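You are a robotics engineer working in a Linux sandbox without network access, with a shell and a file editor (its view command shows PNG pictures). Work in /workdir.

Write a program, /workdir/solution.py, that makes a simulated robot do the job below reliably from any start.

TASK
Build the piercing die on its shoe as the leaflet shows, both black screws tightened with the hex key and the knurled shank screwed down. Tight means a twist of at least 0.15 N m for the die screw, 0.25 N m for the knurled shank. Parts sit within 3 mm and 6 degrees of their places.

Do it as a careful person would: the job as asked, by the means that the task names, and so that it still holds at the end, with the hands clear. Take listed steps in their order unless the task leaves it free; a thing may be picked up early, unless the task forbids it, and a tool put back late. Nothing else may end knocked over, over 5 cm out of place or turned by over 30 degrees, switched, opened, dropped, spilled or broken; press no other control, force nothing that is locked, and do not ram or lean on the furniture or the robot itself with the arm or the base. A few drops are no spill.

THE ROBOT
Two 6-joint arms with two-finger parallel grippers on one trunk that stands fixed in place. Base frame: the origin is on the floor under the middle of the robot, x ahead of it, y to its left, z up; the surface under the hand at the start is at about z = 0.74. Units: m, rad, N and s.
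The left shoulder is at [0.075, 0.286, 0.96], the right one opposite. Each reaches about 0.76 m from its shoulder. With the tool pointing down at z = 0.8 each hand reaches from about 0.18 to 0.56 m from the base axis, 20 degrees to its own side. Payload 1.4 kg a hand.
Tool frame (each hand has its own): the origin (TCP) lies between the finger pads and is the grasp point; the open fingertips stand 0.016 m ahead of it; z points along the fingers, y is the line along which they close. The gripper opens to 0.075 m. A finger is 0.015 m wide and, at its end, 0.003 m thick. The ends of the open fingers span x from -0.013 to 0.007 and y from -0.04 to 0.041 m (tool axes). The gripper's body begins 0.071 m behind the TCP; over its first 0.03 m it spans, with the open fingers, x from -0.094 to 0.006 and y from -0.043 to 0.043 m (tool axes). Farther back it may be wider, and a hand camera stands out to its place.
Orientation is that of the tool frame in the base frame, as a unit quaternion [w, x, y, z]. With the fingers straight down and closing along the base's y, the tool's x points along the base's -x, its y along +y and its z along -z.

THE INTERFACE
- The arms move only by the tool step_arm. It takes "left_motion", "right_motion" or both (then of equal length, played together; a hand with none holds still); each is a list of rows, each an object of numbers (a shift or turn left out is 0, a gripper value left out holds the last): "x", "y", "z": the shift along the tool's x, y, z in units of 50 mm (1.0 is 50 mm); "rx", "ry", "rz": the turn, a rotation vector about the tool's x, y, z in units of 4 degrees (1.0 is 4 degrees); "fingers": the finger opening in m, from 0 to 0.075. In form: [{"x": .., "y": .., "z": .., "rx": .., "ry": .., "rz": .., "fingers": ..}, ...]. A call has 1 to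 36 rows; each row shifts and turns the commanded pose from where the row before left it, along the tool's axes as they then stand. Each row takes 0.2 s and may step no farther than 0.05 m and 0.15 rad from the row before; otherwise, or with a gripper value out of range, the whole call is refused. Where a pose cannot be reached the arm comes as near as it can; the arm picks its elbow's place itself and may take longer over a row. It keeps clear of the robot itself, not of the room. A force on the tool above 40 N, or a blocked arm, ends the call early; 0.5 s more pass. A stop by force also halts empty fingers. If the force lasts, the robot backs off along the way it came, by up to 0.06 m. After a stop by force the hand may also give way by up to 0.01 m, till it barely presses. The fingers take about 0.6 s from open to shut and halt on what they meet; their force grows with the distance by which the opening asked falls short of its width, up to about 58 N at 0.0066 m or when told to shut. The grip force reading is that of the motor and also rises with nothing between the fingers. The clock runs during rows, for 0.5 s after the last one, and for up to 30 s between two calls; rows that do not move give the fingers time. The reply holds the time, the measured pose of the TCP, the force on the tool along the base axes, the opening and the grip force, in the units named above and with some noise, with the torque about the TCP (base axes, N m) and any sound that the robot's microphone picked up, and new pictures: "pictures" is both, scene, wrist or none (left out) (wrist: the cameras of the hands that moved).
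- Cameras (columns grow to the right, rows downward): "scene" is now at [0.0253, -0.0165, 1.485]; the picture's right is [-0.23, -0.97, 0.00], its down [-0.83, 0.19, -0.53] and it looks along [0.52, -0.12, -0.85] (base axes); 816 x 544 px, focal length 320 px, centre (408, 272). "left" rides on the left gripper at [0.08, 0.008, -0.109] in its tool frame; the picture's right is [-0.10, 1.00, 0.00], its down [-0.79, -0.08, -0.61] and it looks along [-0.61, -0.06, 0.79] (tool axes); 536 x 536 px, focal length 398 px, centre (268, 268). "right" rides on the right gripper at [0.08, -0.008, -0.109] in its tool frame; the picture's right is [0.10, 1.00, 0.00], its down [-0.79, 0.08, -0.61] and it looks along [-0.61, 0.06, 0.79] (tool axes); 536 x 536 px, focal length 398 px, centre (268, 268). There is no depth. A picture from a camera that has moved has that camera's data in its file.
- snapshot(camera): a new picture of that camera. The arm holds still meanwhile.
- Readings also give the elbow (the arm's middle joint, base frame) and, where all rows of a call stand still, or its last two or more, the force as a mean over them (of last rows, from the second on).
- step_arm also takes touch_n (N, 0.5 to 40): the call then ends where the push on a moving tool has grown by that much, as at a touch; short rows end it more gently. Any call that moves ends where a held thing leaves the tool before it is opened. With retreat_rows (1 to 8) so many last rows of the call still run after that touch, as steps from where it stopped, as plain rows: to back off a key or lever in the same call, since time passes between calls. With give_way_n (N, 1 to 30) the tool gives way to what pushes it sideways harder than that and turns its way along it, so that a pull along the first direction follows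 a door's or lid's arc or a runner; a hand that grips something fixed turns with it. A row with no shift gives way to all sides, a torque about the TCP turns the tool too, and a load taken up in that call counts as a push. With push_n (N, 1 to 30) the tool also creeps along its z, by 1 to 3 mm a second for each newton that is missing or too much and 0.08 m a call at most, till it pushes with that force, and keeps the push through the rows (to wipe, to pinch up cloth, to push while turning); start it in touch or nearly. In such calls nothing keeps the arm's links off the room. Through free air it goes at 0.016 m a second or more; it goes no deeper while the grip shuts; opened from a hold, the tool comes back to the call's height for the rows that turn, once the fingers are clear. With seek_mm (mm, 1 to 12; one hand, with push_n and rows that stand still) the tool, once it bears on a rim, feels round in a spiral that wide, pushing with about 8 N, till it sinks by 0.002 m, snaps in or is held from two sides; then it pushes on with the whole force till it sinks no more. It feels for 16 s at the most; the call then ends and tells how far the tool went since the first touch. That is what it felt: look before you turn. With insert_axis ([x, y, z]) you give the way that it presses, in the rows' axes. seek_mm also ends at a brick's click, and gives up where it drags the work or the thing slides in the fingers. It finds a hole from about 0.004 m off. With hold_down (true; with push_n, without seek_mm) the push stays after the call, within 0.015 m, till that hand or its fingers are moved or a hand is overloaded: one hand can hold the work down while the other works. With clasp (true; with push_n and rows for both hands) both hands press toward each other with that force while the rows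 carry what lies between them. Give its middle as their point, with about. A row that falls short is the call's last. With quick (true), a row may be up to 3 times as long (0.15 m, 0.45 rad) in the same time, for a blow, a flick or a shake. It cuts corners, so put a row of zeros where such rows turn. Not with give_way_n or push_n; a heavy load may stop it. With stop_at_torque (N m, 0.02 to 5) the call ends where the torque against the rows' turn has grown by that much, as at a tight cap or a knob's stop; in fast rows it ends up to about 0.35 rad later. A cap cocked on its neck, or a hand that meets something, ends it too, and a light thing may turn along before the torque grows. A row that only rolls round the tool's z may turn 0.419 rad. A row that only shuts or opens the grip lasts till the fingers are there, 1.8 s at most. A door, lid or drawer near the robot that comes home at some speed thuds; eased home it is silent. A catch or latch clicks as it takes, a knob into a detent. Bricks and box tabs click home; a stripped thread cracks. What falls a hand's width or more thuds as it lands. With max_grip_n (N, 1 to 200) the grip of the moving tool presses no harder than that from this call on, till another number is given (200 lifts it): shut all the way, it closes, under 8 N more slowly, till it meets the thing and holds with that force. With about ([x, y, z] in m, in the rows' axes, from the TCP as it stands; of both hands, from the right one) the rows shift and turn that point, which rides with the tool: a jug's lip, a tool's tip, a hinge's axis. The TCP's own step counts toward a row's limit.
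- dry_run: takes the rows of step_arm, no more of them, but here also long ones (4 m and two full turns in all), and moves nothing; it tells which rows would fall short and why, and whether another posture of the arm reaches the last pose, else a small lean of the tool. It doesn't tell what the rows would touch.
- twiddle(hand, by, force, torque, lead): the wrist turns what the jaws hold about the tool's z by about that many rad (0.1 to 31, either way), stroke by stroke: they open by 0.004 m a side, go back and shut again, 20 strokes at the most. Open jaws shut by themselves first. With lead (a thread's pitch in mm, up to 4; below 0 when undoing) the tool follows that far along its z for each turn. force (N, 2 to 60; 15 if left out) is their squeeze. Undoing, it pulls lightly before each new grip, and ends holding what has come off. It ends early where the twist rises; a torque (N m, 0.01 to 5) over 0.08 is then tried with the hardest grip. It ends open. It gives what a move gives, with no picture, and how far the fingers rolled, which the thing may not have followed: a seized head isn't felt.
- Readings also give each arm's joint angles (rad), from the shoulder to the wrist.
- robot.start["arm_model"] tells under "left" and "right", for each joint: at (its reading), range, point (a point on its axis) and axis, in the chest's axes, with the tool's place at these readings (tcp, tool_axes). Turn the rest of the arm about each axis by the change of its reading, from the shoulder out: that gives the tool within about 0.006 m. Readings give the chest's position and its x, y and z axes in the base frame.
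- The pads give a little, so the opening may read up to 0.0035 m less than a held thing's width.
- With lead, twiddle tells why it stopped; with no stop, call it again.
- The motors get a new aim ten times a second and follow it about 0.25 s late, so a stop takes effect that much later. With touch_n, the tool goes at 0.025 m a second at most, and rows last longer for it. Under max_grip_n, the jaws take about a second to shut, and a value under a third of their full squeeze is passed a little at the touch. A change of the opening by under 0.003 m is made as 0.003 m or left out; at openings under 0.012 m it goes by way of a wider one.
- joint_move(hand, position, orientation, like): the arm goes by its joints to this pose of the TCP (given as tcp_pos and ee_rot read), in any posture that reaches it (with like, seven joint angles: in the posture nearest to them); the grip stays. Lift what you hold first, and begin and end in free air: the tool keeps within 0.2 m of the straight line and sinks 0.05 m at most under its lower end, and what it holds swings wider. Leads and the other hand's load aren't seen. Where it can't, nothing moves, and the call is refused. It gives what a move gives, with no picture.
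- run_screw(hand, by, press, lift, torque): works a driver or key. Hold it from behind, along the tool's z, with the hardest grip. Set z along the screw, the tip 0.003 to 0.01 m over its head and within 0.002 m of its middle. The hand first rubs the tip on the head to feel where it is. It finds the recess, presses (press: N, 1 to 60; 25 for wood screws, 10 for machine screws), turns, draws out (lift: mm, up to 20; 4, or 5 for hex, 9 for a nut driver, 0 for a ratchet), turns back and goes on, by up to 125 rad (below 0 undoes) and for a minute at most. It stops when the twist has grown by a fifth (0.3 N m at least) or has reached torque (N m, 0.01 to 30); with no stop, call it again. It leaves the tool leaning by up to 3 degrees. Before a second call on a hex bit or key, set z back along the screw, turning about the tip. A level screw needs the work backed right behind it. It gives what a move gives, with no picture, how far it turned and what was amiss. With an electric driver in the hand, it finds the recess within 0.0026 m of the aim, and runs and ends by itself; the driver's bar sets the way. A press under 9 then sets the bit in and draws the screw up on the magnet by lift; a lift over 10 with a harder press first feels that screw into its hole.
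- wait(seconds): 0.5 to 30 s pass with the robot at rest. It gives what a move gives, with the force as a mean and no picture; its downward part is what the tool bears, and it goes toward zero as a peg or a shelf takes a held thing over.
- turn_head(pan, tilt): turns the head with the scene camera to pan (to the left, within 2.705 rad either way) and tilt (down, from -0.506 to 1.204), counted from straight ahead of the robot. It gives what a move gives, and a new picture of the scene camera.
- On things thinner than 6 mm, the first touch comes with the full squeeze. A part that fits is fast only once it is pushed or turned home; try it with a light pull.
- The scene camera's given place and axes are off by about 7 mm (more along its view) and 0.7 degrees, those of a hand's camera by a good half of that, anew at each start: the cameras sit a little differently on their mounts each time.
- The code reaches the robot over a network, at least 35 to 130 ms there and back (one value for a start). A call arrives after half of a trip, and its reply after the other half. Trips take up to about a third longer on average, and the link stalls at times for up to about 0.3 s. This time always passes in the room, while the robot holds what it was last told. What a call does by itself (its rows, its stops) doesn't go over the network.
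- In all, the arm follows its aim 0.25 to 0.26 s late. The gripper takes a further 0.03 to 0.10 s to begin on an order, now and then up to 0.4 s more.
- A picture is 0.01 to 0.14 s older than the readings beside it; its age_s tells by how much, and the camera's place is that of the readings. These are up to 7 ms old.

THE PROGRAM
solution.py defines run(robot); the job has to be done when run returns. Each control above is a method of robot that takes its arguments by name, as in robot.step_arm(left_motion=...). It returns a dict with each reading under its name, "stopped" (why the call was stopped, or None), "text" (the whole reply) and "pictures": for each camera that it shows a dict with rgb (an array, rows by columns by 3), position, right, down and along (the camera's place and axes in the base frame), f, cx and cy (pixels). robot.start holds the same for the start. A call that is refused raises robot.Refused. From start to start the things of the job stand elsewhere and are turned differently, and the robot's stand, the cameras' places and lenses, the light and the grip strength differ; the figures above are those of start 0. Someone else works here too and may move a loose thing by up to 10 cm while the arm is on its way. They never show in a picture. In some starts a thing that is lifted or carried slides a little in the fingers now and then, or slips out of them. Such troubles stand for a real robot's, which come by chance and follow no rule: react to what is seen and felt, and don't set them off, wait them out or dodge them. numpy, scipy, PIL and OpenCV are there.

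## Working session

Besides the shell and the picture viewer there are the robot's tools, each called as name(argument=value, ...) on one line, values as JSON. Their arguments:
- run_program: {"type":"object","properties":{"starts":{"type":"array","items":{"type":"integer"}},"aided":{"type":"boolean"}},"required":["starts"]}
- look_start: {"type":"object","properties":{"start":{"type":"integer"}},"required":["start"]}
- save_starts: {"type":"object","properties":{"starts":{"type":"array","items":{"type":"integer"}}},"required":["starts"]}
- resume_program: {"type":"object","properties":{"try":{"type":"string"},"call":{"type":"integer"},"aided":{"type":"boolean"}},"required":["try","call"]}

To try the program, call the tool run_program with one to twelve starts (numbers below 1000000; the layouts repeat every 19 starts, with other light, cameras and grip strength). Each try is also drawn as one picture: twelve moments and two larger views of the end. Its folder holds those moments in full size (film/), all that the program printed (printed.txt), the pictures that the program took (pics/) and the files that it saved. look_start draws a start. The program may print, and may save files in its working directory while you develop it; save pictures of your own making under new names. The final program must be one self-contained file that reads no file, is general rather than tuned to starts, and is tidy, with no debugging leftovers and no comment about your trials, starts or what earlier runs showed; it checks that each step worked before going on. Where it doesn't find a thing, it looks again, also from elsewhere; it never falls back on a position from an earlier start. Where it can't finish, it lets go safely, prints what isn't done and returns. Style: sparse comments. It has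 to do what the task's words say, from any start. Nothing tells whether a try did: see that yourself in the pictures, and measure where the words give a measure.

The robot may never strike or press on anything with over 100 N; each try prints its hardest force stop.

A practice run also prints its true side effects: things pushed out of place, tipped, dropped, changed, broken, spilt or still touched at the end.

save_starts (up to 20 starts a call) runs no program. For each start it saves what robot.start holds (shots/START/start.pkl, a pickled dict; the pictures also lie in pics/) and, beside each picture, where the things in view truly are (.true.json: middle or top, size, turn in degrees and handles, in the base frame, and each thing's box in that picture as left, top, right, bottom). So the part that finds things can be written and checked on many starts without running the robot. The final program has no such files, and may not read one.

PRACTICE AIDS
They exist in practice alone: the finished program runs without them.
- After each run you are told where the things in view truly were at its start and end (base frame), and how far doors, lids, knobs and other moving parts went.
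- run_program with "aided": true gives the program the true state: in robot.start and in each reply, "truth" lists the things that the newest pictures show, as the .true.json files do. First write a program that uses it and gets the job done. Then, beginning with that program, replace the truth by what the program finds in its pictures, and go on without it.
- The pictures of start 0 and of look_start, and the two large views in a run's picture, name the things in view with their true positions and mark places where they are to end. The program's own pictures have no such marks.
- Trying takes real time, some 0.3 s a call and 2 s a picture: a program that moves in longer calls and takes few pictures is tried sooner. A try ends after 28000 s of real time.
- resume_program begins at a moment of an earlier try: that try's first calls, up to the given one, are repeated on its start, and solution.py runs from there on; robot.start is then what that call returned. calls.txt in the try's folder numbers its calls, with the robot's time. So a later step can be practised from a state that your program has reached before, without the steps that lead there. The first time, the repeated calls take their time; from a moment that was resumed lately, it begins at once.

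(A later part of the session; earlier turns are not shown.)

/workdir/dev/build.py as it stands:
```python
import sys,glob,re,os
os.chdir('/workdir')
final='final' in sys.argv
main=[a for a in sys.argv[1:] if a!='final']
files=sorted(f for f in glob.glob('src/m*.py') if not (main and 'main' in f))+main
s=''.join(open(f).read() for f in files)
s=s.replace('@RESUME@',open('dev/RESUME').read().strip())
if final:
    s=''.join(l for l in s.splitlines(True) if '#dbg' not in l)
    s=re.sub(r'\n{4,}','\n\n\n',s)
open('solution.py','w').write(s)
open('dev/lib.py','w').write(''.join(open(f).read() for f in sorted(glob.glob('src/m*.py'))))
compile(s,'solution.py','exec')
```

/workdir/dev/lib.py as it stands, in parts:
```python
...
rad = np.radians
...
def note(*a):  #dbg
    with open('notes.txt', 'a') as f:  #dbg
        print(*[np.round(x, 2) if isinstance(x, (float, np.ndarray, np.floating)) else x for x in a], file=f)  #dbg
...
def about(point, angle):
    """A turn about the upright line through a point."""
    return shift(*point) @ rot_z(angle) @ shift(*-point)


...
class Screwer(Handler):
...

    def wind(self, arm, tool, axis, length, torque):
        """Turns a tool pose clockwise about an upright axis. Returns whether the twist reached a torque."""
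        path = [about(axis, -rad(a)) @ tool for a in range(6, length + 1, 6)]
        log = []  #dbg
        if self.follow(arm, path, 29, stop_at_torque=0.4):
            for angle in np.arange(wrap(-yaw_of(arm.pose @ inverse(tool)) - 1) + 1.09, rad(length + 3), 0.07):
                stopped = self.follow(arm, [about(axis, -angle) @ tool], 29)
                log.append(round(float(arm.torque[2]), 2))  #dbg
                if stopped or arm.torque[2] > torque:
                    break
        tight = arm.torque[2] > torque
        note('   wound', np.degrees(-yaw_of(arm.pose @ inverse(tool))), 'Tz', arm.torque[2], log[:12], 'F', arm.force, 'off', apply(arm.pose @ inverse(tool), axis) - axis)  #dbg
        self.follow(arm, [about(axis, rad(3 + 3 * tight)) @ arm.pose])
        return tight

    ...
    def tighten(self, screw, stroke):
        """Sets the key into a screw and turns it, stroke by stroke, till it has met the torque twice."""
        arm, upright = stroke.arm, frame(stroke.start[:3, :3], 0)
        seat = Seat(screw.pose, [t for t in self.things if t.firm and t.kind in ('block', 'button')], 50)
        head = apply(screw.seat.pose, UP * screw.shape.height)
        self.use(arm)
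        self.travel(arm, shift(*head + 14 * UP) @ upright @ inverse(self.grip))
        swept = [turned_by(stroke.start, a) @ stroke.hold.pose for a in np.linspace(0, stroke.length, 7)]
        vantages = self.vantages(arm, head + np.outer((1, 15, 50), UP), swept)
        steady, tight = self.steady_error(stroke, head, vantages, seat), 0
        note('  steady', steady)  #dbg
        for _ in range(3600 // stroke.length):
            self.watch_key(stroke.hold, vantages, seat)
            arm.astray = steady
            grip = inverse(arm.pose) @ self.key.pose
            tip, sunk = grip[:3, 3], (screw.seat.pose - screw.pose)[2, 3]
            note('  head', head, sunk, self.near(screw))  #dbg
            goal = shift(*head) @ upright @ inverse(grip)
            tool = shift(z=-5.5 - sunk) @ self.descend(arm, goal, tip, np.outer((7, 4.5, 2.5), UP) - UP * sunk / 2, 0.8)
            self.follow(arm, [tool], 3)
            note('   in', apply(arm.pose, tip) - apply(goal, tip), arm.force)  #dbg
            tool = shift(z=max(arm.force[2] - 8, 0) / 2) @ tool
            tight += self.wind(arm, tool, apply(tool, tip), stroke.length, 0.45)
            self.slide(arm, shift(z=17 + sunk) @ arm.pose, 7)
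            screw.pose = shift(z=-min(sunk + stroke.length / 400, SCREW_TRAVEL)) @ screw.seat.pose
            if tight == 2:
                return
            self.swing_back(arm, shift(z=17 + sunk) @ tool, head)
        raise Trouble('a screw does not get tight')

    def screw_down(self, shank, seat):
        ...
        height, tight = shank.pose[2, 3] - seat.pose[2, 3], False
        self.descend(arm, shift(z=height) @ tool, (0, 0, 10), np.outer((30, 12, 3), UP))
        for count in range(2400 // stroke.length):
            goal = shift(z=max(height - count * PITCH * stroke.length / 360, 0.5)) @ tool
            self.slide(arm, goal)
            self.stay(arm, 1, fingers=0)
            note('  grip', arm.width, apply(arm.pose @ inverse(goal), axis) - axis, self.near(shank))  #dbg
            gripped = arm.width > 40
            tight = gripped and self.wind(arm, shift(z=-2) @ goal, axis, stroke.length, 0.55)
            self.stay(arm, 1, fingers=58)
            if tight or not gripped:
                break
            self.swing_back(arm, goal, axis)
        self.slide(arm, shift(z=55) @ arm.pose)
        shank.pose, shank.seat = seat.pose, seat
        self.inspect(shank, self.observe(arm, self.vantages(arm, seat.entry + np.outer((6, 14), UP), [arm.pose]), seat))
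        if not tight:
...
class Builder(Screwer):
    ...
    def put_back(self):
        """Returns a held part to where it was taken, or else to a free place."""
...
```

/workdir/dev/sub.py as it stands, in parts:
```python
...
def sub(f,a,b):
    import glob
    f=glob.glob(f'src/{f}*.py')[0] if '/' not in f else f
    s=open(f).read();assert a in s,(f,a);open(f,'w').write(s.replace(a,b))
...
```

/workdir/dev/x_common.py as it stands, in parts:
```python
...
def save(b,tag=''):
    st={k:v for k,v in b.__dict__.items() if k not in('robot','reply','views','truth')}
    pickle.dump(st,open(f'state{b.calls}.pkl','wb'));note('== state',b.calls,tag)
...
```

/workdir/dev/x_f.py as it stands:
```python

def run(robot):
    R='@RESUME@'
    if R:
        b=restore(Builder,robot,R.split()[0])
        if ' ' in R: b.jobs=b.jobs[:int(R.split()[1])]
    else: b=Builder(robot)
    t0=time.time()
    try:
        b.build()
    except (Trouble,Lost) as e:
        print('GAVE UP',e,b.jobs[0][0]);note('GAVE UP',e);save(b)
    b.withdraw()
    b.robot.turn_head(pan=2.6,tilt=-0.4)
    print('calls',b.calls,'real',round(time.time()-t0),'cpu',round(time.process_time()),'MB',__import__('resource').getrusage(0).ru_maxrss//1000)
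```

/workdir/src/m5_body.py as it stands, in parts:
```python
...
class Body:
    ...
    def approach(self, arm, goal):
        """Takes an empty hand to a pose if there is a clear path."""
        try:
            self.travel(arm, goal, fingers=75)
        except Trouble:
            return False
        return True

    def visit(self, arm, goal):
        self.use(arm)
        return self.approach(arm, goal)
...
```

View /workdir/runs/066_start126/film.png

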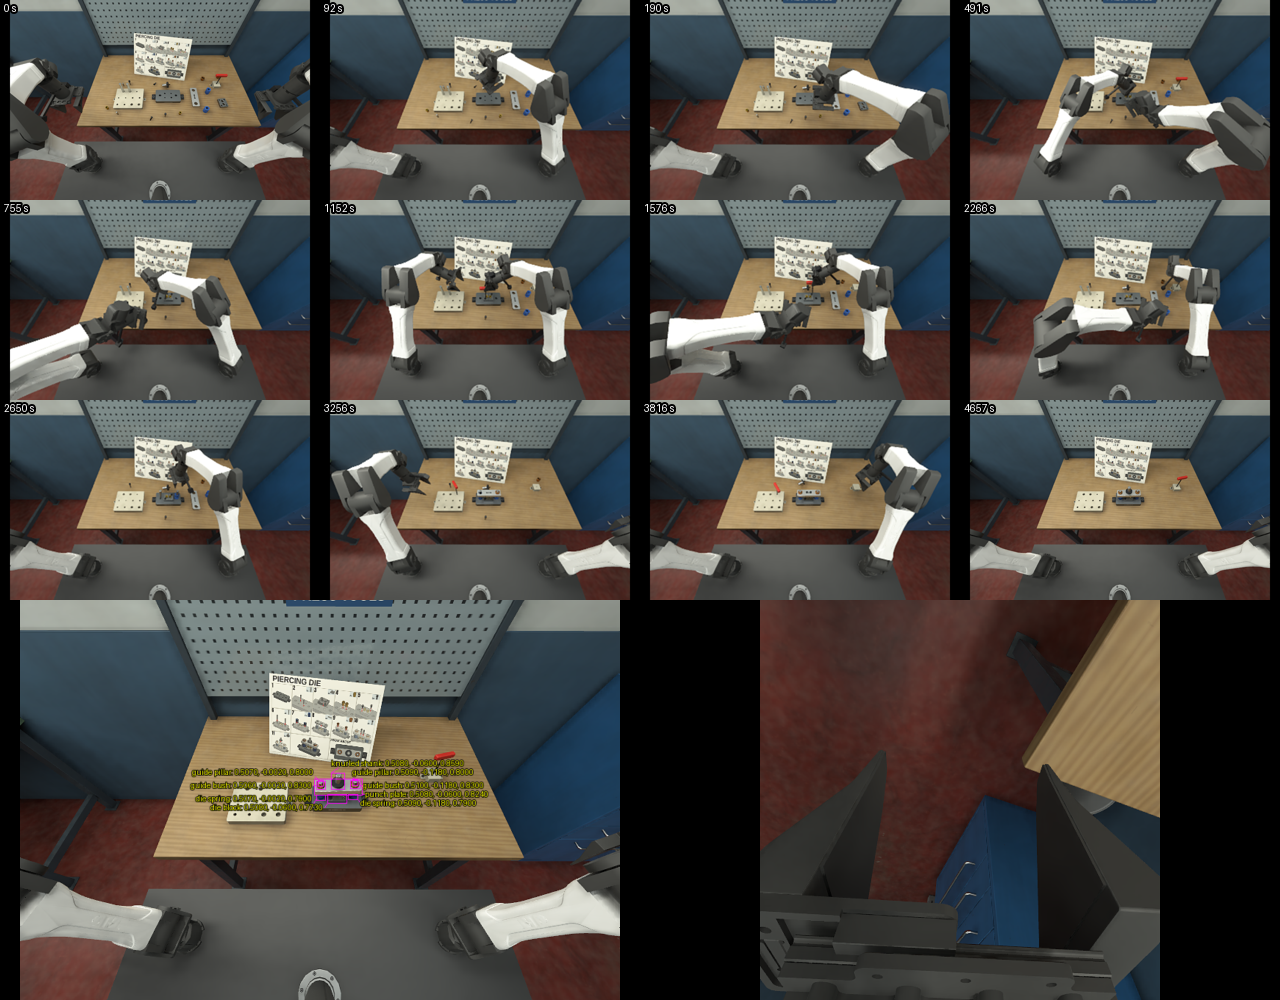

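```bash
cd /workdir; ls -l --time-style=full-iso runs/066_start*/printed.txt | cut -c30-; ls runs/066_start120/pics | tail -12; cat > dev/ends.py <<'E'
import glob,sys
from PIL import Image,ImageDraw
runs=[r for a in sys.argv[1:] for r in sorted(glob.glob('/workdir/runs/'+a))]
W=Image.new('RGB',(1440,360*((len(runs)+1)//2)))
for i,r in enumerate(runs):
    f=sorted(glob.glob(r+'/film/*.png'))[-1]
    im=Image.open(f).crop((140,100,540,300)).resize((720,360),Image.LANCZOS)
    ImageDraw.Draw(im).text((4,4),r.split('/')[-1])
    W.paste(im,(720*(i%2),360*(i//2)))
W.save('/workdir/v/a.png')
E
python dev/ends.py '066*'
```

```text
026-12-27 21:54:48.634878079 +0000 runs/066_start120/printed.txt
026-12-27 21:57:05.649507937 +0000 runs/066_start121/printed.txt
026-12-27 21:48:24.264730474 +0000 runs/066_start122/printed.txt
026-12-27 21:50:17.383253613 +0000 runs/066_start123/printed.txt
026-12-27 21:56:05.816162861 +0000 runs/066_start124/printed.txt
026-12-27 21:49:03.736817227 +0000 runs/066_start125/printed.txt
026-12-27 22:07:52.774911153 +0000 runs/066_start126/printed.txt
026-12-27 22:01:05.727372854 +0000 runs/066_start127/printed.txt
970_left.json
970_left.png
973_left.json
973_left.png
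983_right.json
983_right.png
985_left.json
985_left.png
988_left.json
988_left.png
998_right.json
998_right.png
```

View /workdir/v/a.png

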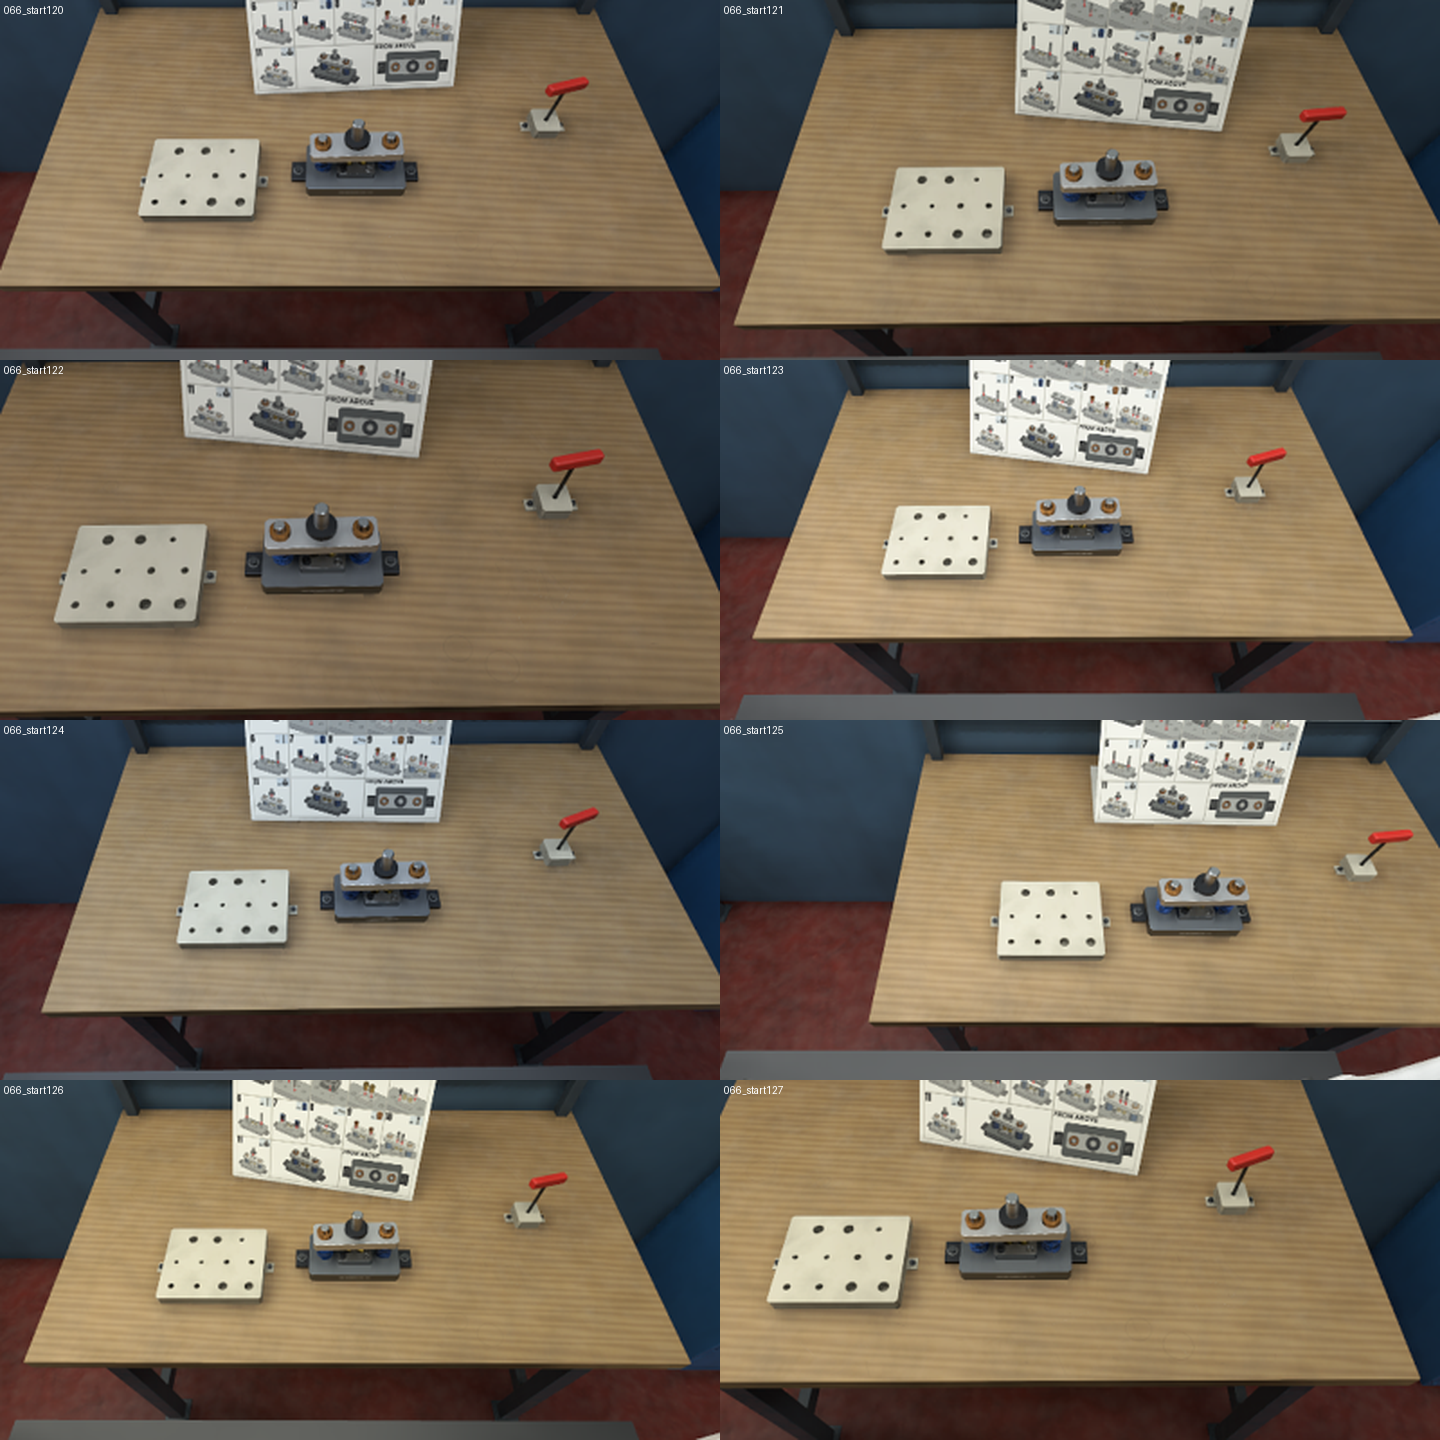

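```bash
cd /workdir; PYTHONPATH=dev python - <<'E'
from sub import *
sub('m8b_','def wind(self, arm, tool, axis, length, torque):\n        """Turns a tool pose clockwise about an upright axis. Returns whether the twist reached a torque."""',
 'def wind(self, arm, tool, axis, length, torque, relief):\n        """Turns a tool pose clockwise about an upright axis and eases back. Returns whether the twist reached a torque."""')
sub('m8b_','about(axis, rad(3 + 3 * tight))','about(axis, rad(relief if tight else 3))')
sub('m8b_','stroke.length, 0.45)','stroke.length, 0.45, 6)')
sub('m8b_','stroke.length, 0.55)','stroke.length, 0.55, 3.5)')
sub('m9_build',"""            except Trouble:
                note('TROUBLE', sys.exc_info()[1])  #dbg
                self.put_back()
        except Lost as lost:
            note('LOST', lost)  #dbg
""","""            except Trouble as trouble:
                note('TROUBLE', trouble)  #dbg
                print(f'Mishap: {trouble}.')
                self.put_back()
        except Lost as lost:
            note('LOST', lost)  #dbg
            print(f'Mishap: {lost}.')
""")
E
cat src/m5_body.py src/m6_survey.py
```

```text
# ---------------------------------------------------------------- motion

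TRUNK = Obstacles([Thing('trunk', np.eye(4))])


def hand_cloud(side):
    """Spheres (x, y, z, radius) that cover one finger, and the rest of the hand."""
    finger = []
    for z in (16, 12, 8, 4, 0, -5, -10, -16, -23, -30, -38, -46, -55):
        low, thick = (np.interp(-z, -FINGER[:, 0], FINGER[:, i]) for i in (1, 2))
        for t in np.linspace(0, 1, 4 if z > -12 else 6):
            finger += [(7 + t * (low - 7), y, z, 0) for y in (0, thick * (1 - 0.4 * t))]
    hand = [(x, y, -70, 14) for x in np.linspace(-81, -6, 5) for y in np.linspace(-33, 33, 5)]
    hand += [(-44, 0, z, 33) for z in range(-105, -200, -22)] + [(-44, 0, z, 44) for z in (-175, -225)]
    hand += [(x, 8 * side, -114, 9) for x in range(0, 80, 15)] + [(88, 8 * side, -114, 17)]
    finger, hand = np.array(finger), np.array(hand, float)
    for spheres in (finger, hand):
        spheres[:, 3] += 0.025 * norm(spheres[:, :3] - (0, 0, 10), axis=1)
    return finger, hand


def apart(a, b):
    """The gap between two sets of spheres."""
    return (norm(a[:, None, :3] - b[:, :3], axis=2) - a[:, None, 3] - b[:, 3]).min()


def line(A, B, step=12.0):
    change = untwist(inverse(A) @ B)
    count = int(max(norm(change[:3]), 150 * norm(change[3:])) / step) + 1
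    return [A @ twist(change * i / count) for i in range(1, count + 1)]


class Body:
    """Moves the arms to true poses, clear of the known things, and takes pictures."""

    def __init__(self, robot):
        self.robot = robot
        self.arms = [Arm(name, robot.start) for name in ('left', 'right')]
        self.clouds = {arm: hand_cloud(arm.side) for arm in self.arms}
        self.things = [Thing('trunk', np.eye(4))]
        self.headroom = 150.0
        self.random = np.random.default_rng(0)
        self.holder, self.held, self.grip, self.clamp, self.doubt = None, None, np.eye(4), 0.0, 1.0
        self.calls = 0  #dbg

    def tr(self, *names): return [(t['name'][-5:], np.array(t['centre']) * 1e3 - BENCH, t['yaw'], t['tilt']) for t in getattr(self, 'truth', []) if any(n in t['name'] for n in names)]  #dbg
    def near(self, t): return min([(np.array(x['centre']) * 1e3 - BENCH - t.middle, x['yaw'], x['tilt']) for x in getattr(self, 'truth', []) if KIND.get(x['name']) == t.kind], key=lambda x: norm(x[0]), default='')  #dbg
    def others(self, *things):
        return [t for t in self.things if t not in things and t is not self.held]

    def partner(self, arm):
        return self.arms[arm is self.arms[0]]

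    def cloud(self, arm, *openings):
        finger, hand = self.clouds[arm]
        fingers = np.vstack([finger + (0, opening / 2, 0, 0) for opening in openings])
        return np.vstack([fingers, fingers * (1, -1, 1, 1), hand])

    def gap(self, cloud, T, obstacles, horizon=30.0):
        """The room around some spheres. Under the headroom, where unknown things may stand, it counts as small."""
        points, radii = apply(T, cloud[:, :3]), cloud[:, 3]
        height = (points[:, 2] - radii).min()
        return min((obstacles.distance(points, horizon + 50) - radii).min(), height, max(height - self.headroom, 4), horizon)

    def berth(self, arm, cloud, T):
        """How far a hand may still go toward the trunk, be it truly or by the readings."""
        def gap(pose):
            return (TRUNK.distance(apply(pose, cloud[:, :3]), 99) - cloud[:, 3]).min()

        true = gap(T) - 7
        return true if true > 33 else min(true, gap(arm.chain(arm.joints_for(T))[6]))

    def raised(self, arm, T, z, inward=0):
        """The pose lifted to z, and drawn toward the shoulder or pushed out as far as the reach asks."""
        outward = unit((T[:3, 3] - arm.base) * (1, 1, 0))
        for radial in (0, -10, 10, -20, 20, -35, 35, -50, 50, -75, 75, -100, 100, -140, 140):
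            pose = shift(*outward * (radial - inward) + UP * max(z - T[2, 3], 0)) @ T
            if arm.margin(pose) > 0:
                return pose
        return T

    def travel(self, arm, goal, fingers=None):
        arm.astray = np.zeros(3)
        for _ in range(3):
            path = self.path(arm, arm.pose, goal, fingers or arm.width)
            if not path:
                raise Trouble(f'the {arm.name} hand has no clear path')
            if not self.follow(arm, *path, fingers=fingers):
                return self.anchor(arm)
            self.slide(arm, self.raised(arm, arm.pose, arm.pose[2, 3] + 15, 15))
            self.anchor(arm)
        raise Trouble(f'the {arm.name} arm is blocked')

    def anchor(self, arm):
        """Names the commanded pose outright where the sum of the rows has strayed from it."""
        lag = untwist(inverse(arm.command) @ arm.reading)
        if norm(lag[:3]) > 2.5 or norm(lag[3:]) > 0.017:
            x, y, z, w = Rotation.from_matrix(arm.command[:3, :3]).as_quat().tolist()
            try:
                self.take(self.robot.joint_move(hand=arm.name, position=((arm.command[:3, 3] + BENCH) / 1000).tolist(),
                                                orientation=[w, x, y, z], like=list(self.reply[arm.name + '_joint angles'])))
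                if norm(lag[:3]) > 5 or norm((arm.command - arm.reading)[:3, 3]) > 4: note('  lag', arm.name, lag[:3], untwist(inverse(arm.command) @ arm.reading)[:3], self.reply['stopped'])  #dbg
            except self.robot.Refused:
                note('  REFUSED', arm.name, lag[:3], sys.exc_info()[1])  #dbg
                if norm(lag[:3]) > 8:
                    arm.command = arm.reading
        if norm((arm.command - arm.reading)[:3, 3]) > 18:
            raise Trouble(f'the {arm.name} hand does not get to its place')

    def path(self, arm, start, goal, opening, detours=200):
        """The lowest clear path between two poses and the speeds along it, or None."""
        cloud, other = self.cloud(arm, opening), self.partner(arm)
        if arm is self.holder:
            cloud = np.vstack([cloud, np.insert(apply(self.grip, self.held.shape.skin), 3, 0, 1)])
        load = [Thing(self.held.kind, other.pose @ self.grip)] if self.holder is other else []
        obstacles, neighbour = Obstacles(self.others() + load), other.skeleton(other.pose)

        def room(T):
            return min(self.gap(cloud, T, obstacles, 45), self.berth(arm, cloud, T), apart(arm.skeleton(T), neighbour) / 2)

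        def better(best, a, b):
            score, path, gaps = 0, [], []
            for T in map(arm.nearest, line(start, a) + arm.arc(a, b) + line(b, goal)):
                path.append(T)
                gaps.append(room(T))
                wanted = min(18, *(gap - 1 + 0.3 * norm(T[:2, 3] - p[:2]) for p, gap in ends))
                score = min(score, (gaps[-1] - wanted) / 4 + min(gaps[-1], 3) - min(wanted, 3))
                if score < best[0]:
                    return best
            return score, path, gaps, [a, b]

        ends, best = [(T[:3, 3], room(T)) for T in (start, goal)], (-np.inf,)
        for inward, z in product((0, 80, 160), (0, 60, 90, 120, 150, 180, 220, 260, 310)):
            if best[0] < 0 and not 0 < z < min(start[2, 3], goal[2, 3]):
                best = better(best, *(self.raised(arm, T, z, inward) for T in (start, goal)))
        for i in range(detours):
            if best[0] < -1.5:
                vias, step = best[3][:], self.random.normal(0, (50, 50, 50, 0.15, 0.15, 0.15)) * self.random.uniform(0.3, 2)
                vias[i % 2] = arm.nearest(shift(*step[:3]) @ vias[i % 2] @ twist(step * (0, 0, 0, 1, 1, 1)))
                best = better(best, *vias)
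        score, path, gaps, _ = best
        if score < -1.5 and detours: note('  tight path', score, arm.name, start[:3, 3], goal[:3, 3], min(gaps))  #dbg
        if min(gaps) > min(0, ends[0][1], gaps[-1]) - 3 and gaps[-1] > -3:
            return path, np.clip(np.array(gaps) * 1.1, 12, 45)

    def take(self, reply):
        for arm in self.arms:
            arm.read(reply)
        self.reply = reply
        self.calls += 1  #dbg
        if reply.get('truth'): self.truth = reply['truth']  #dbg
        return reply

    def send(self, arm, commands, fingers=None, **options):
        """Plays commanded poses, one a row. Returns whether it was stopped."""
        for first in range(0, len(commands), 36):
            rows = []
            for T in commands[first:first + 36]:
                step = untwist(inverse(arm.command) @ T) / np.r_[[50] * 3, [rad(4)] * 3]
                rows.append(dict(zip(('x', 'y', 'z', 'rx', 'ry', 'rz'), step.tolist())))
                arm.command = T
            if fingers is not None:
                arm.opening = float(np.clip(fingers, 0, 75))
                rows[0]['fingers'] = arm.opening / 1000
            reply = self.take(self.robot.step_arm(**{arm.name + '_motion': rows}, **options))
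            stopped = bool(reply['stopped']) or any('out of reach' in key for key in reply)
            if stopped:
                note('  STOP', arm.name, reply['stopped'], [(k, reply[k]) for k in reply if 'reach' in k], arm.force, arm.width)  #dbg
                arm.command = arm.reading
                self.take(self.robot.wait(seconds=0.5))
            if arm is self.holder and arm.width < self.clamp - 3:
                self.held.pose = arm.pose @ self.grip
                lost, self.holder, self.held = self.held, None, None
                raise Lost(lost, 'slipped out of the fingers')
            if stopped:
                return True
        return False

    def follow(self, arm, path, speed=45.0, **options):
        """Goes through true poses at speed mm a row."""
        corners = [arm.command] + [arm.chain(arm.joints_for(T))[6] for T in path]
        steps = [untwist(inverse(A) @ B) for A, B in zip(corners, corners[1:])]
        rows = np.cumsum(np.r_[0, np.array([max(norm(s[:3]), 330 * norm(s[3:]), 1e-6) for s in steps]) / speed])
        count = int(rows[-1]) + 1
        commands = []
        for at in np.interp(np.arange(1, count + 1) / count * rows[-1], rows, range(len(corners))):
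            i = min(int(at), len(steps) - 1)
            commands.append(corners[i] @ twist(steps[i] * (at - i)))
        return self.send(arm, commands, **options)

    def slide(self, arm, goal, speed=12.0, **options):
        return self.follow(arm, line(arm.pose, goal)[1:-1] + [goal], speed, **options)

    def stay(self, arm, rows=1, **options):
        return self.send(arm, [arm.command] * rows, **options)

    def look(self, arm):
        """A picture, taken once the arm has come to rest."""
        for _ in range(6):
            before = arm.q
            self.stay(arm)
            if abs(arm.q - before).max() < 0.004:
                break
        if _ > 1: note('  settle', _, arm.force, arm.torque)  #dbg
        reply = self.robot.snapshot(camera=arm.name)
        self.calls += 1; gather(self, reply)  #dbg
        view = View(reply['pictures'][arm.name], arm)
        view.carries = self.held if arm is self.holder else None
        return view

    def park(self, arm):
        self.travel(arm, arm.around(75 * arm.side, 270, 260))

    def use(self, arm):
        """Gets the other arm out of the way."""
        other = self.partner(arm)
        if other is not self.holder and other.q[0] * other.side < rad(70):
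            self.park(other)

    def approach(self, arm, goal):
        """Takes an empty hand to a pose if there is a clear path."""
        try:
            self.travel(arm, goal, fingers=75)
        except Trouble:
            return False
        return True

    def visit(self, arm, goal):
        self.use(arm)
        return self.approach(arm, goal)

    def aim(self, arm, point, distance, turn, tilt, lean=0.0, row=130):
        """Tool pose from which the camera sees the point above the fingertips; angles in degrees."""
        heading = np.arctan2(*(point - arm.base)[1::-1])
        T = pointing(heading + rad(turn), rad(tilt)) @ rot_x(rad(lean))
        target = apply(T @ arm.eye, distance * unit(np.array([0, row - 268, 398.0])))
        return shift(*point - target) @ T


# ---------------------------------------------------------------- getting to know the bench

class Surveyor(Body):
    """Finds the things on the bench and keeps track of them."""

    @property
    def key(self):
        return next((t for t in self.things if t.kind == 'key'), None)

    def find_fixtures(self):
        for arm in self.arms:
            self.park(arm)
        for pan in (0, -0.35, 0.35, -0.7, 0.7):
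            scene = View(self.take(self.robot.turn_head(pan=pan, tilt=1.0))['pictures']['scene'])
            found = [Overview(scene).find(kind) for kind in ('shoe', 'rack', 'key', 'leaflet')]
            if all(found):
                self.scene = scene
                self.shoe, self.rack, _, self.leaflet = found
                self.things += found
                return
        raise Trouble('the shoe, the rack, the key and the leaflet were not all found')

    def calibrate(self):
        fixtures = [self.shoe, self.rack]
        self.calibration = calibration = Calibration(self.arms, fixtures)
        obstacles = Obstacles(self.things)
        self.views = []
        for arm in self.arms:
            cloud, choices = self.cloud(arm, 75), []
            for thing in fixtures * 2000:
                T = self.aim(arm, apply(thing.pose, UP * 25), *self.random.uniform((230, -100, -30, -30), (520, 100, 45, 30)))
                if T[0, 3] > 200 and arm.margin(T) > 0.1 and self.gap(cloud, T, obstacles, 60) > 25:
                    choices.append((T, thing, arm.joints_for(T), inverse(T @ arm.eye) @ thing.pose))
                    if len(choices) > 100:
                        break
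            note(arm.name, 'choices', len(choices))  #dbg
            views, good = [], 0
            while choices and good < 9 and len(views) < 14:
                T, thing, _, _ = choices.pop(np.argmax([calibration.gain(arm, *c[1:], good) for c in choices]))
                if not self.visit(arm, T):
                    continue
                views.append(self.look(arm))
                LOG.append(('cal', arm.name, thing.kind, views[-1].rgb, arm.q, arm.slack, arm.width))  #dbg
                if calibration.add(views[-1], thing, self.others(thing)) is not None:
                    calibration.solve()
                    good += 1
            if len(views) > 3 and (tips := find_fingertips(views)) is not None:
                calibration.tips.append((views[0], tips))
            self.views += views
            self.park(arm)
        calibration.solve(3)
        for arm in self.arms: e = arm.error; note(arm.name, np.degrees(e[:11]), e[11:14], np.degrees(e[14:16]), e[17:20], np.degrees(e[20:]))  #dbg
        note('resid', np.median(abs(np.array(calibration.residuals)), 0), [np.r_[t.pose[:2, 3], yaw_of(t.pose) * 57.3] for t in fixtures])  #dbg

    def map_bench(self):
        """Sets the scene picture right by the calibrated shoe and rack, and finds the rest of the fixed things."""
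        overview = Overview(self.scene)
        seen, true = [], []
        for thing in (self.shoe, self.rack):
            pose = overview.find(thing.kind).pose
            pose = Fit([self.scene], thing, pose, sliding(thing, pose, 4, 0.04), (), (3, 2, 2)).pose
            corners = thing.shape.solids[0].section(thing.shape.solids[0].half[2])
            seen.append(self.scene.project(apply(pose, corners)))
            true.append(apply(thing.pose, corners))
        seen, true, first = np.vstack(seen), np.vstack(true), self.scene.pose
        spread = np.r_[[15] * 3, [0.03] * 3]

        def misses(x):
            self.scene.pose = first @ twist(x * spread)
            return np.r_[(self.scene.project(true) - seen).ravel() / 1.5, x]

        misses(least_squares(misses, np.zeros(6)).x)
        overview = Overview(self.scene)
        self.bench = overview.bench().astype(float)
        self.bench[self.bench[:, 0] > self.bench[:, 0].mean(), 0] -= 45  # posts stand on its back edge
        for thing in (self.key, self.leaflet):
            thing.pose = (overview.find(thing.kind) or thing).pose
        self.key.pose = flat(*self.key.pose[:2, 3], yaw_of(self.shoe.pose), 6)
        self.stand = Thing('stand', shift(z=-6) @ self.key.pose)
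        self.things.append(self.stand)

    def on_bench(self, points, inset):
        outline = self.bench.astype(np.float32)
        return np.array([cv2.pointPolygonTest(outline, (float(p[0]), float(p[1])), True) > inset for p in points])

    def sweep(self, points, times=1.5, arms=None):
        """Takes pictures till each point has been seen some times, from near and from different sides."""
        obstacles = Obstacles(self.others())
        choices, worth, rays = [], [], []
        for arm in arms or self.arms:
            cloud = self.cloud(arm, 75)
            for point in points[self.random.integers(len(points), size=min(500, 150 + 5 * len(points)))]:
                T = self.aim(arm, point, *self.random.uniform((200, -80, -25, -15), (440, 80, 35, 15)))
                if arm.margin(T) > 0.05 and self.gap(cloud, T, obstacles) > 15:
                    camera = T @ arm.eye
                    local = apply(inverse(camera), points)
                    u, v = (local[:, :2] / np.maximum(local[:, 2:], 1) * 398).T
                    clear = (abs(u) < 235) & (v > -235) & ((v < -75) | (abs(u) < 70) & (v < 100))
                    clear &= ~obstacles.hidden(points, camera[:3, 3])
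                    choices.append((arm, T))
                    rays.append(unit(camera[:3, 3] - points))
                    worth.append(clear * np.clip(4 * rays[-1][:, 2] - 1.6, 0, 1)
                                 * np.interp(norm(local, axis=1), (200, 380, 520), (1, 0.8, 0)))
        worth, rays = np.array(worth), np.array(rays)
        need, chosen = np.full(len(points), float(times)), []
        while choices and len(chosen) < 36:
            gains = (worth * np.minimum(need, 1)).sum(1)
            best = gains.argmax()
            if gains[best] < 0.1 + len(points) / 160:
                break
            chosen.append(choices[best])
            need = np.maximum(need - worth[best], 0)
            worth = worth * np.where(((rays * rays[best]).sum(2) > 0.94) & (worth[best] > 0.3), 0.15, 1)
            worth[best] = 0
        views = []
        for arm, T in sorted(chosen, key=lambda c: (c[0].side, c[0].solve(c[1])[0])):
            if self.visit(arm, T):
                views.append(self.look(arm))
                LOG.append(('pic', arm.name, 'sweep', views[-1].rgb, arm.q, arm.slack, arm.width))  #dbg
        note('sweep', len(points), len(views), (need > 0.5).sum(), (need >= times).sum())  #dbg
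        return views

    def locate_key(self):
        around = apply(self.stand.pose, [(x, y, z) for x, z in ((-35, 126), (35, 126), (-40, 20), (40, 20)) for y in (-20, 20)])
        views = self.sweep(around, 2.5)
        others = self.others(self.key, self.stand)
        evidence = [Evidence(view, self.bench, others) for view in views]
        for thing, span in ((self.key, 32), (self.stand, 16)):
            guess = Guess(thing.kind, thing.pose, evidence, others).search(span, rad(8))
            pose = guess.thing.pose
            fit = Fit(views, thing, pose, sliding(thing, pose, 3, 0.05, 1), others)
            note(thing.kind, guess.quality, guess.cover, fit.share, pose[:3, 3] - thing.pose[:3, 3], fit.pose[:3, 3], yaw_of(fit.pose) * 57.3)  #dbg
            self.stand.pose = flat(*fit.pose[:2, 3], yaw_of(self.shoe.pose))
            thing.pose = fit.pose
            others.append(thing)
        self.home = Seat(self.key.pose, [self.stand], 25)
        for view in views: shot(self, view, 'key', self.key, self.stand, half=200)  #dbg
        return views

    def locate_leaflet(self, views):
        face = LEAN @ shift(z=148.5) @ rot_y(-np.pi / 2)
        card = Thing('card', self.leaflet.pose @ shift(-5) @ face)
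        fit = Fit(views, card, card.pose, sliding(card, card.pose, 6, 0.03, 1), self.others(self.leaflet), (10, 6, 4, 2, 2))
        note('leaflet', fit.share, fit.count, fit.moved)  #dbg
        self.leaflet.pose = (fit.pose if fit.share > 0.3 else card.pose) @ inverse(face)

    def fixed(self):
        return [t for t in self.things if t.firm or t.kind == 'key']

    def take_stock(self):
        views = self.locate_key() + self.sweep(self.bench_points())
        for view in self.views:
            view.update()
        self.locate_leaflet(self.views + views)
        self.identify(self.views + views, np.r_[self.bench.min(0), self.bench.max(0)], (None,))
        for _ in range(2):
            if self.missing():
                self.search(self.shoe.middle, np.inf, 0)
        self.headroom = 0.0

    def missing(self):
        return Counter(PARTS) - Counter(t.kind for t in self.things)

    def identify(self, views, box, supports):
        evidence = [Evidence(view, self.bench, self.things) for view in views]
        self.things += [g.thing for g in recognise(self.missing(), evidence, self.things, box, supports)]

    def search(self, centre, radius, doubt):
        """Looks around a point for the missing parts, and for those that were thought to lie within doubt of it."""
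        self.things = [t for t in self.things if t in self.fixed() or norm((t.middle - centre)[:2]) >= doubt]
        supports = [t for t in self.things if t.top and norm((t.middle - centre)[:2]) < radius + 100]
        points = np.vstack([self.bench_points(), *(apply(t.pose, t.shape.skin[-16:] * (0.7, 0.7, 0)) + UP * 35 for t in supports)])
        headroom, self.headroom = self.headroom, max(self.headroom, 75)
        views = self.sweep(points[norm((points - centre)[:, :2], axis=1) < radius + 30], 2.2)
        self.headroom = headroom
        box = np.r_[np.maximum(self.bench.min(0), centre[:2] - radius - 60), np.minimum(self.bench.max(0), centre[:2] + radius + 60)]
        self.identify(views, box, (None, *supports))

    def find_again(self, thing):
        self.things.remove(thing)
        for radius, doubt in ((130, 130), (300, 130), (np.inf, 0), (np.inf, np.inf)):
            self.search(thing.middle, radius, doubt)
            if not self.missing():
                return

    def bench_points(self):
        """Places on the bench within reach and in front of the leaflet."""
        grid = np.mgrid[150:1000:30, -1100:1100:30, 15:16].reshape(3, -1).T.astype(float)
        reach = np.min([norm(grid[:, :2] - arm.base[:2], axis=1) for arm in self.arms], 0)
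        return grid[self.on_bench(grid, 15) & (reach < 700) & (Obstacles(self.things).distance(grid) > 3)]
```

```bash
cd /workdir; python - <<'E'
from PIL import Image,ImageDraw
import glob
fs=sorted(glob.glob('runs/066_start126/film/*.png'))
W=Image.new('RGB',(1600,800))
for i,f in enumerate(fs[7:11]):
    im=Image.open(f).crop((120,70,520,270)).resize((800,400),Image.LANCZOS); ImageDraw.Draw(im).text((4,4),f[-12:]); W.paste(im,(800*(i%2),400*(i//2)))
W.save('v/a.png')
E
grep -v -E "step_arm$|snapshot$|joint_move$" runs/066_start126/calls.txt | tr '\n' ';' | cut -c1-1500
```

```text
4 7.2 s turn_head;961 1262.4 s wait;1001 1310.6 s wait;1855 2386.1 s wait;1875 2408.7 s wait;2797 3565.8 s wait;2849 3627.1 s wait;3240 4094.4 s wait;3381 4344.0 s wait;
```

View /workdir/v/a.png

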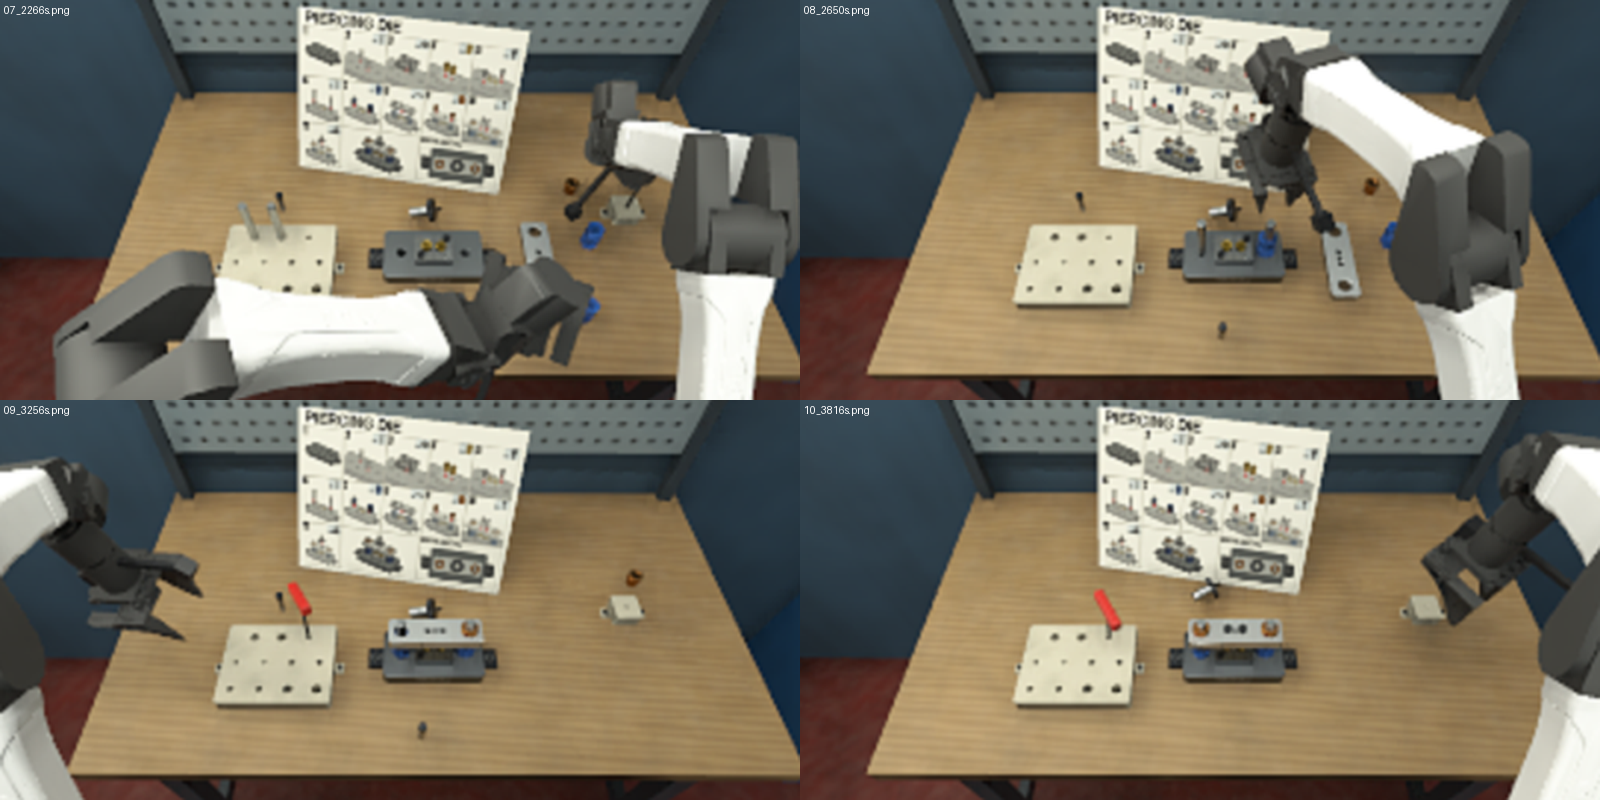

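```bash
cd /workdir; python dev/build.py dev/x_common.py dev/x_f.py; rm -rf runs/0[0-5]*/shots runs/0[0-5]*/pics; df -h . | tail -1
```

```text
/dev/vda        252G   30G   52G  37% /
```

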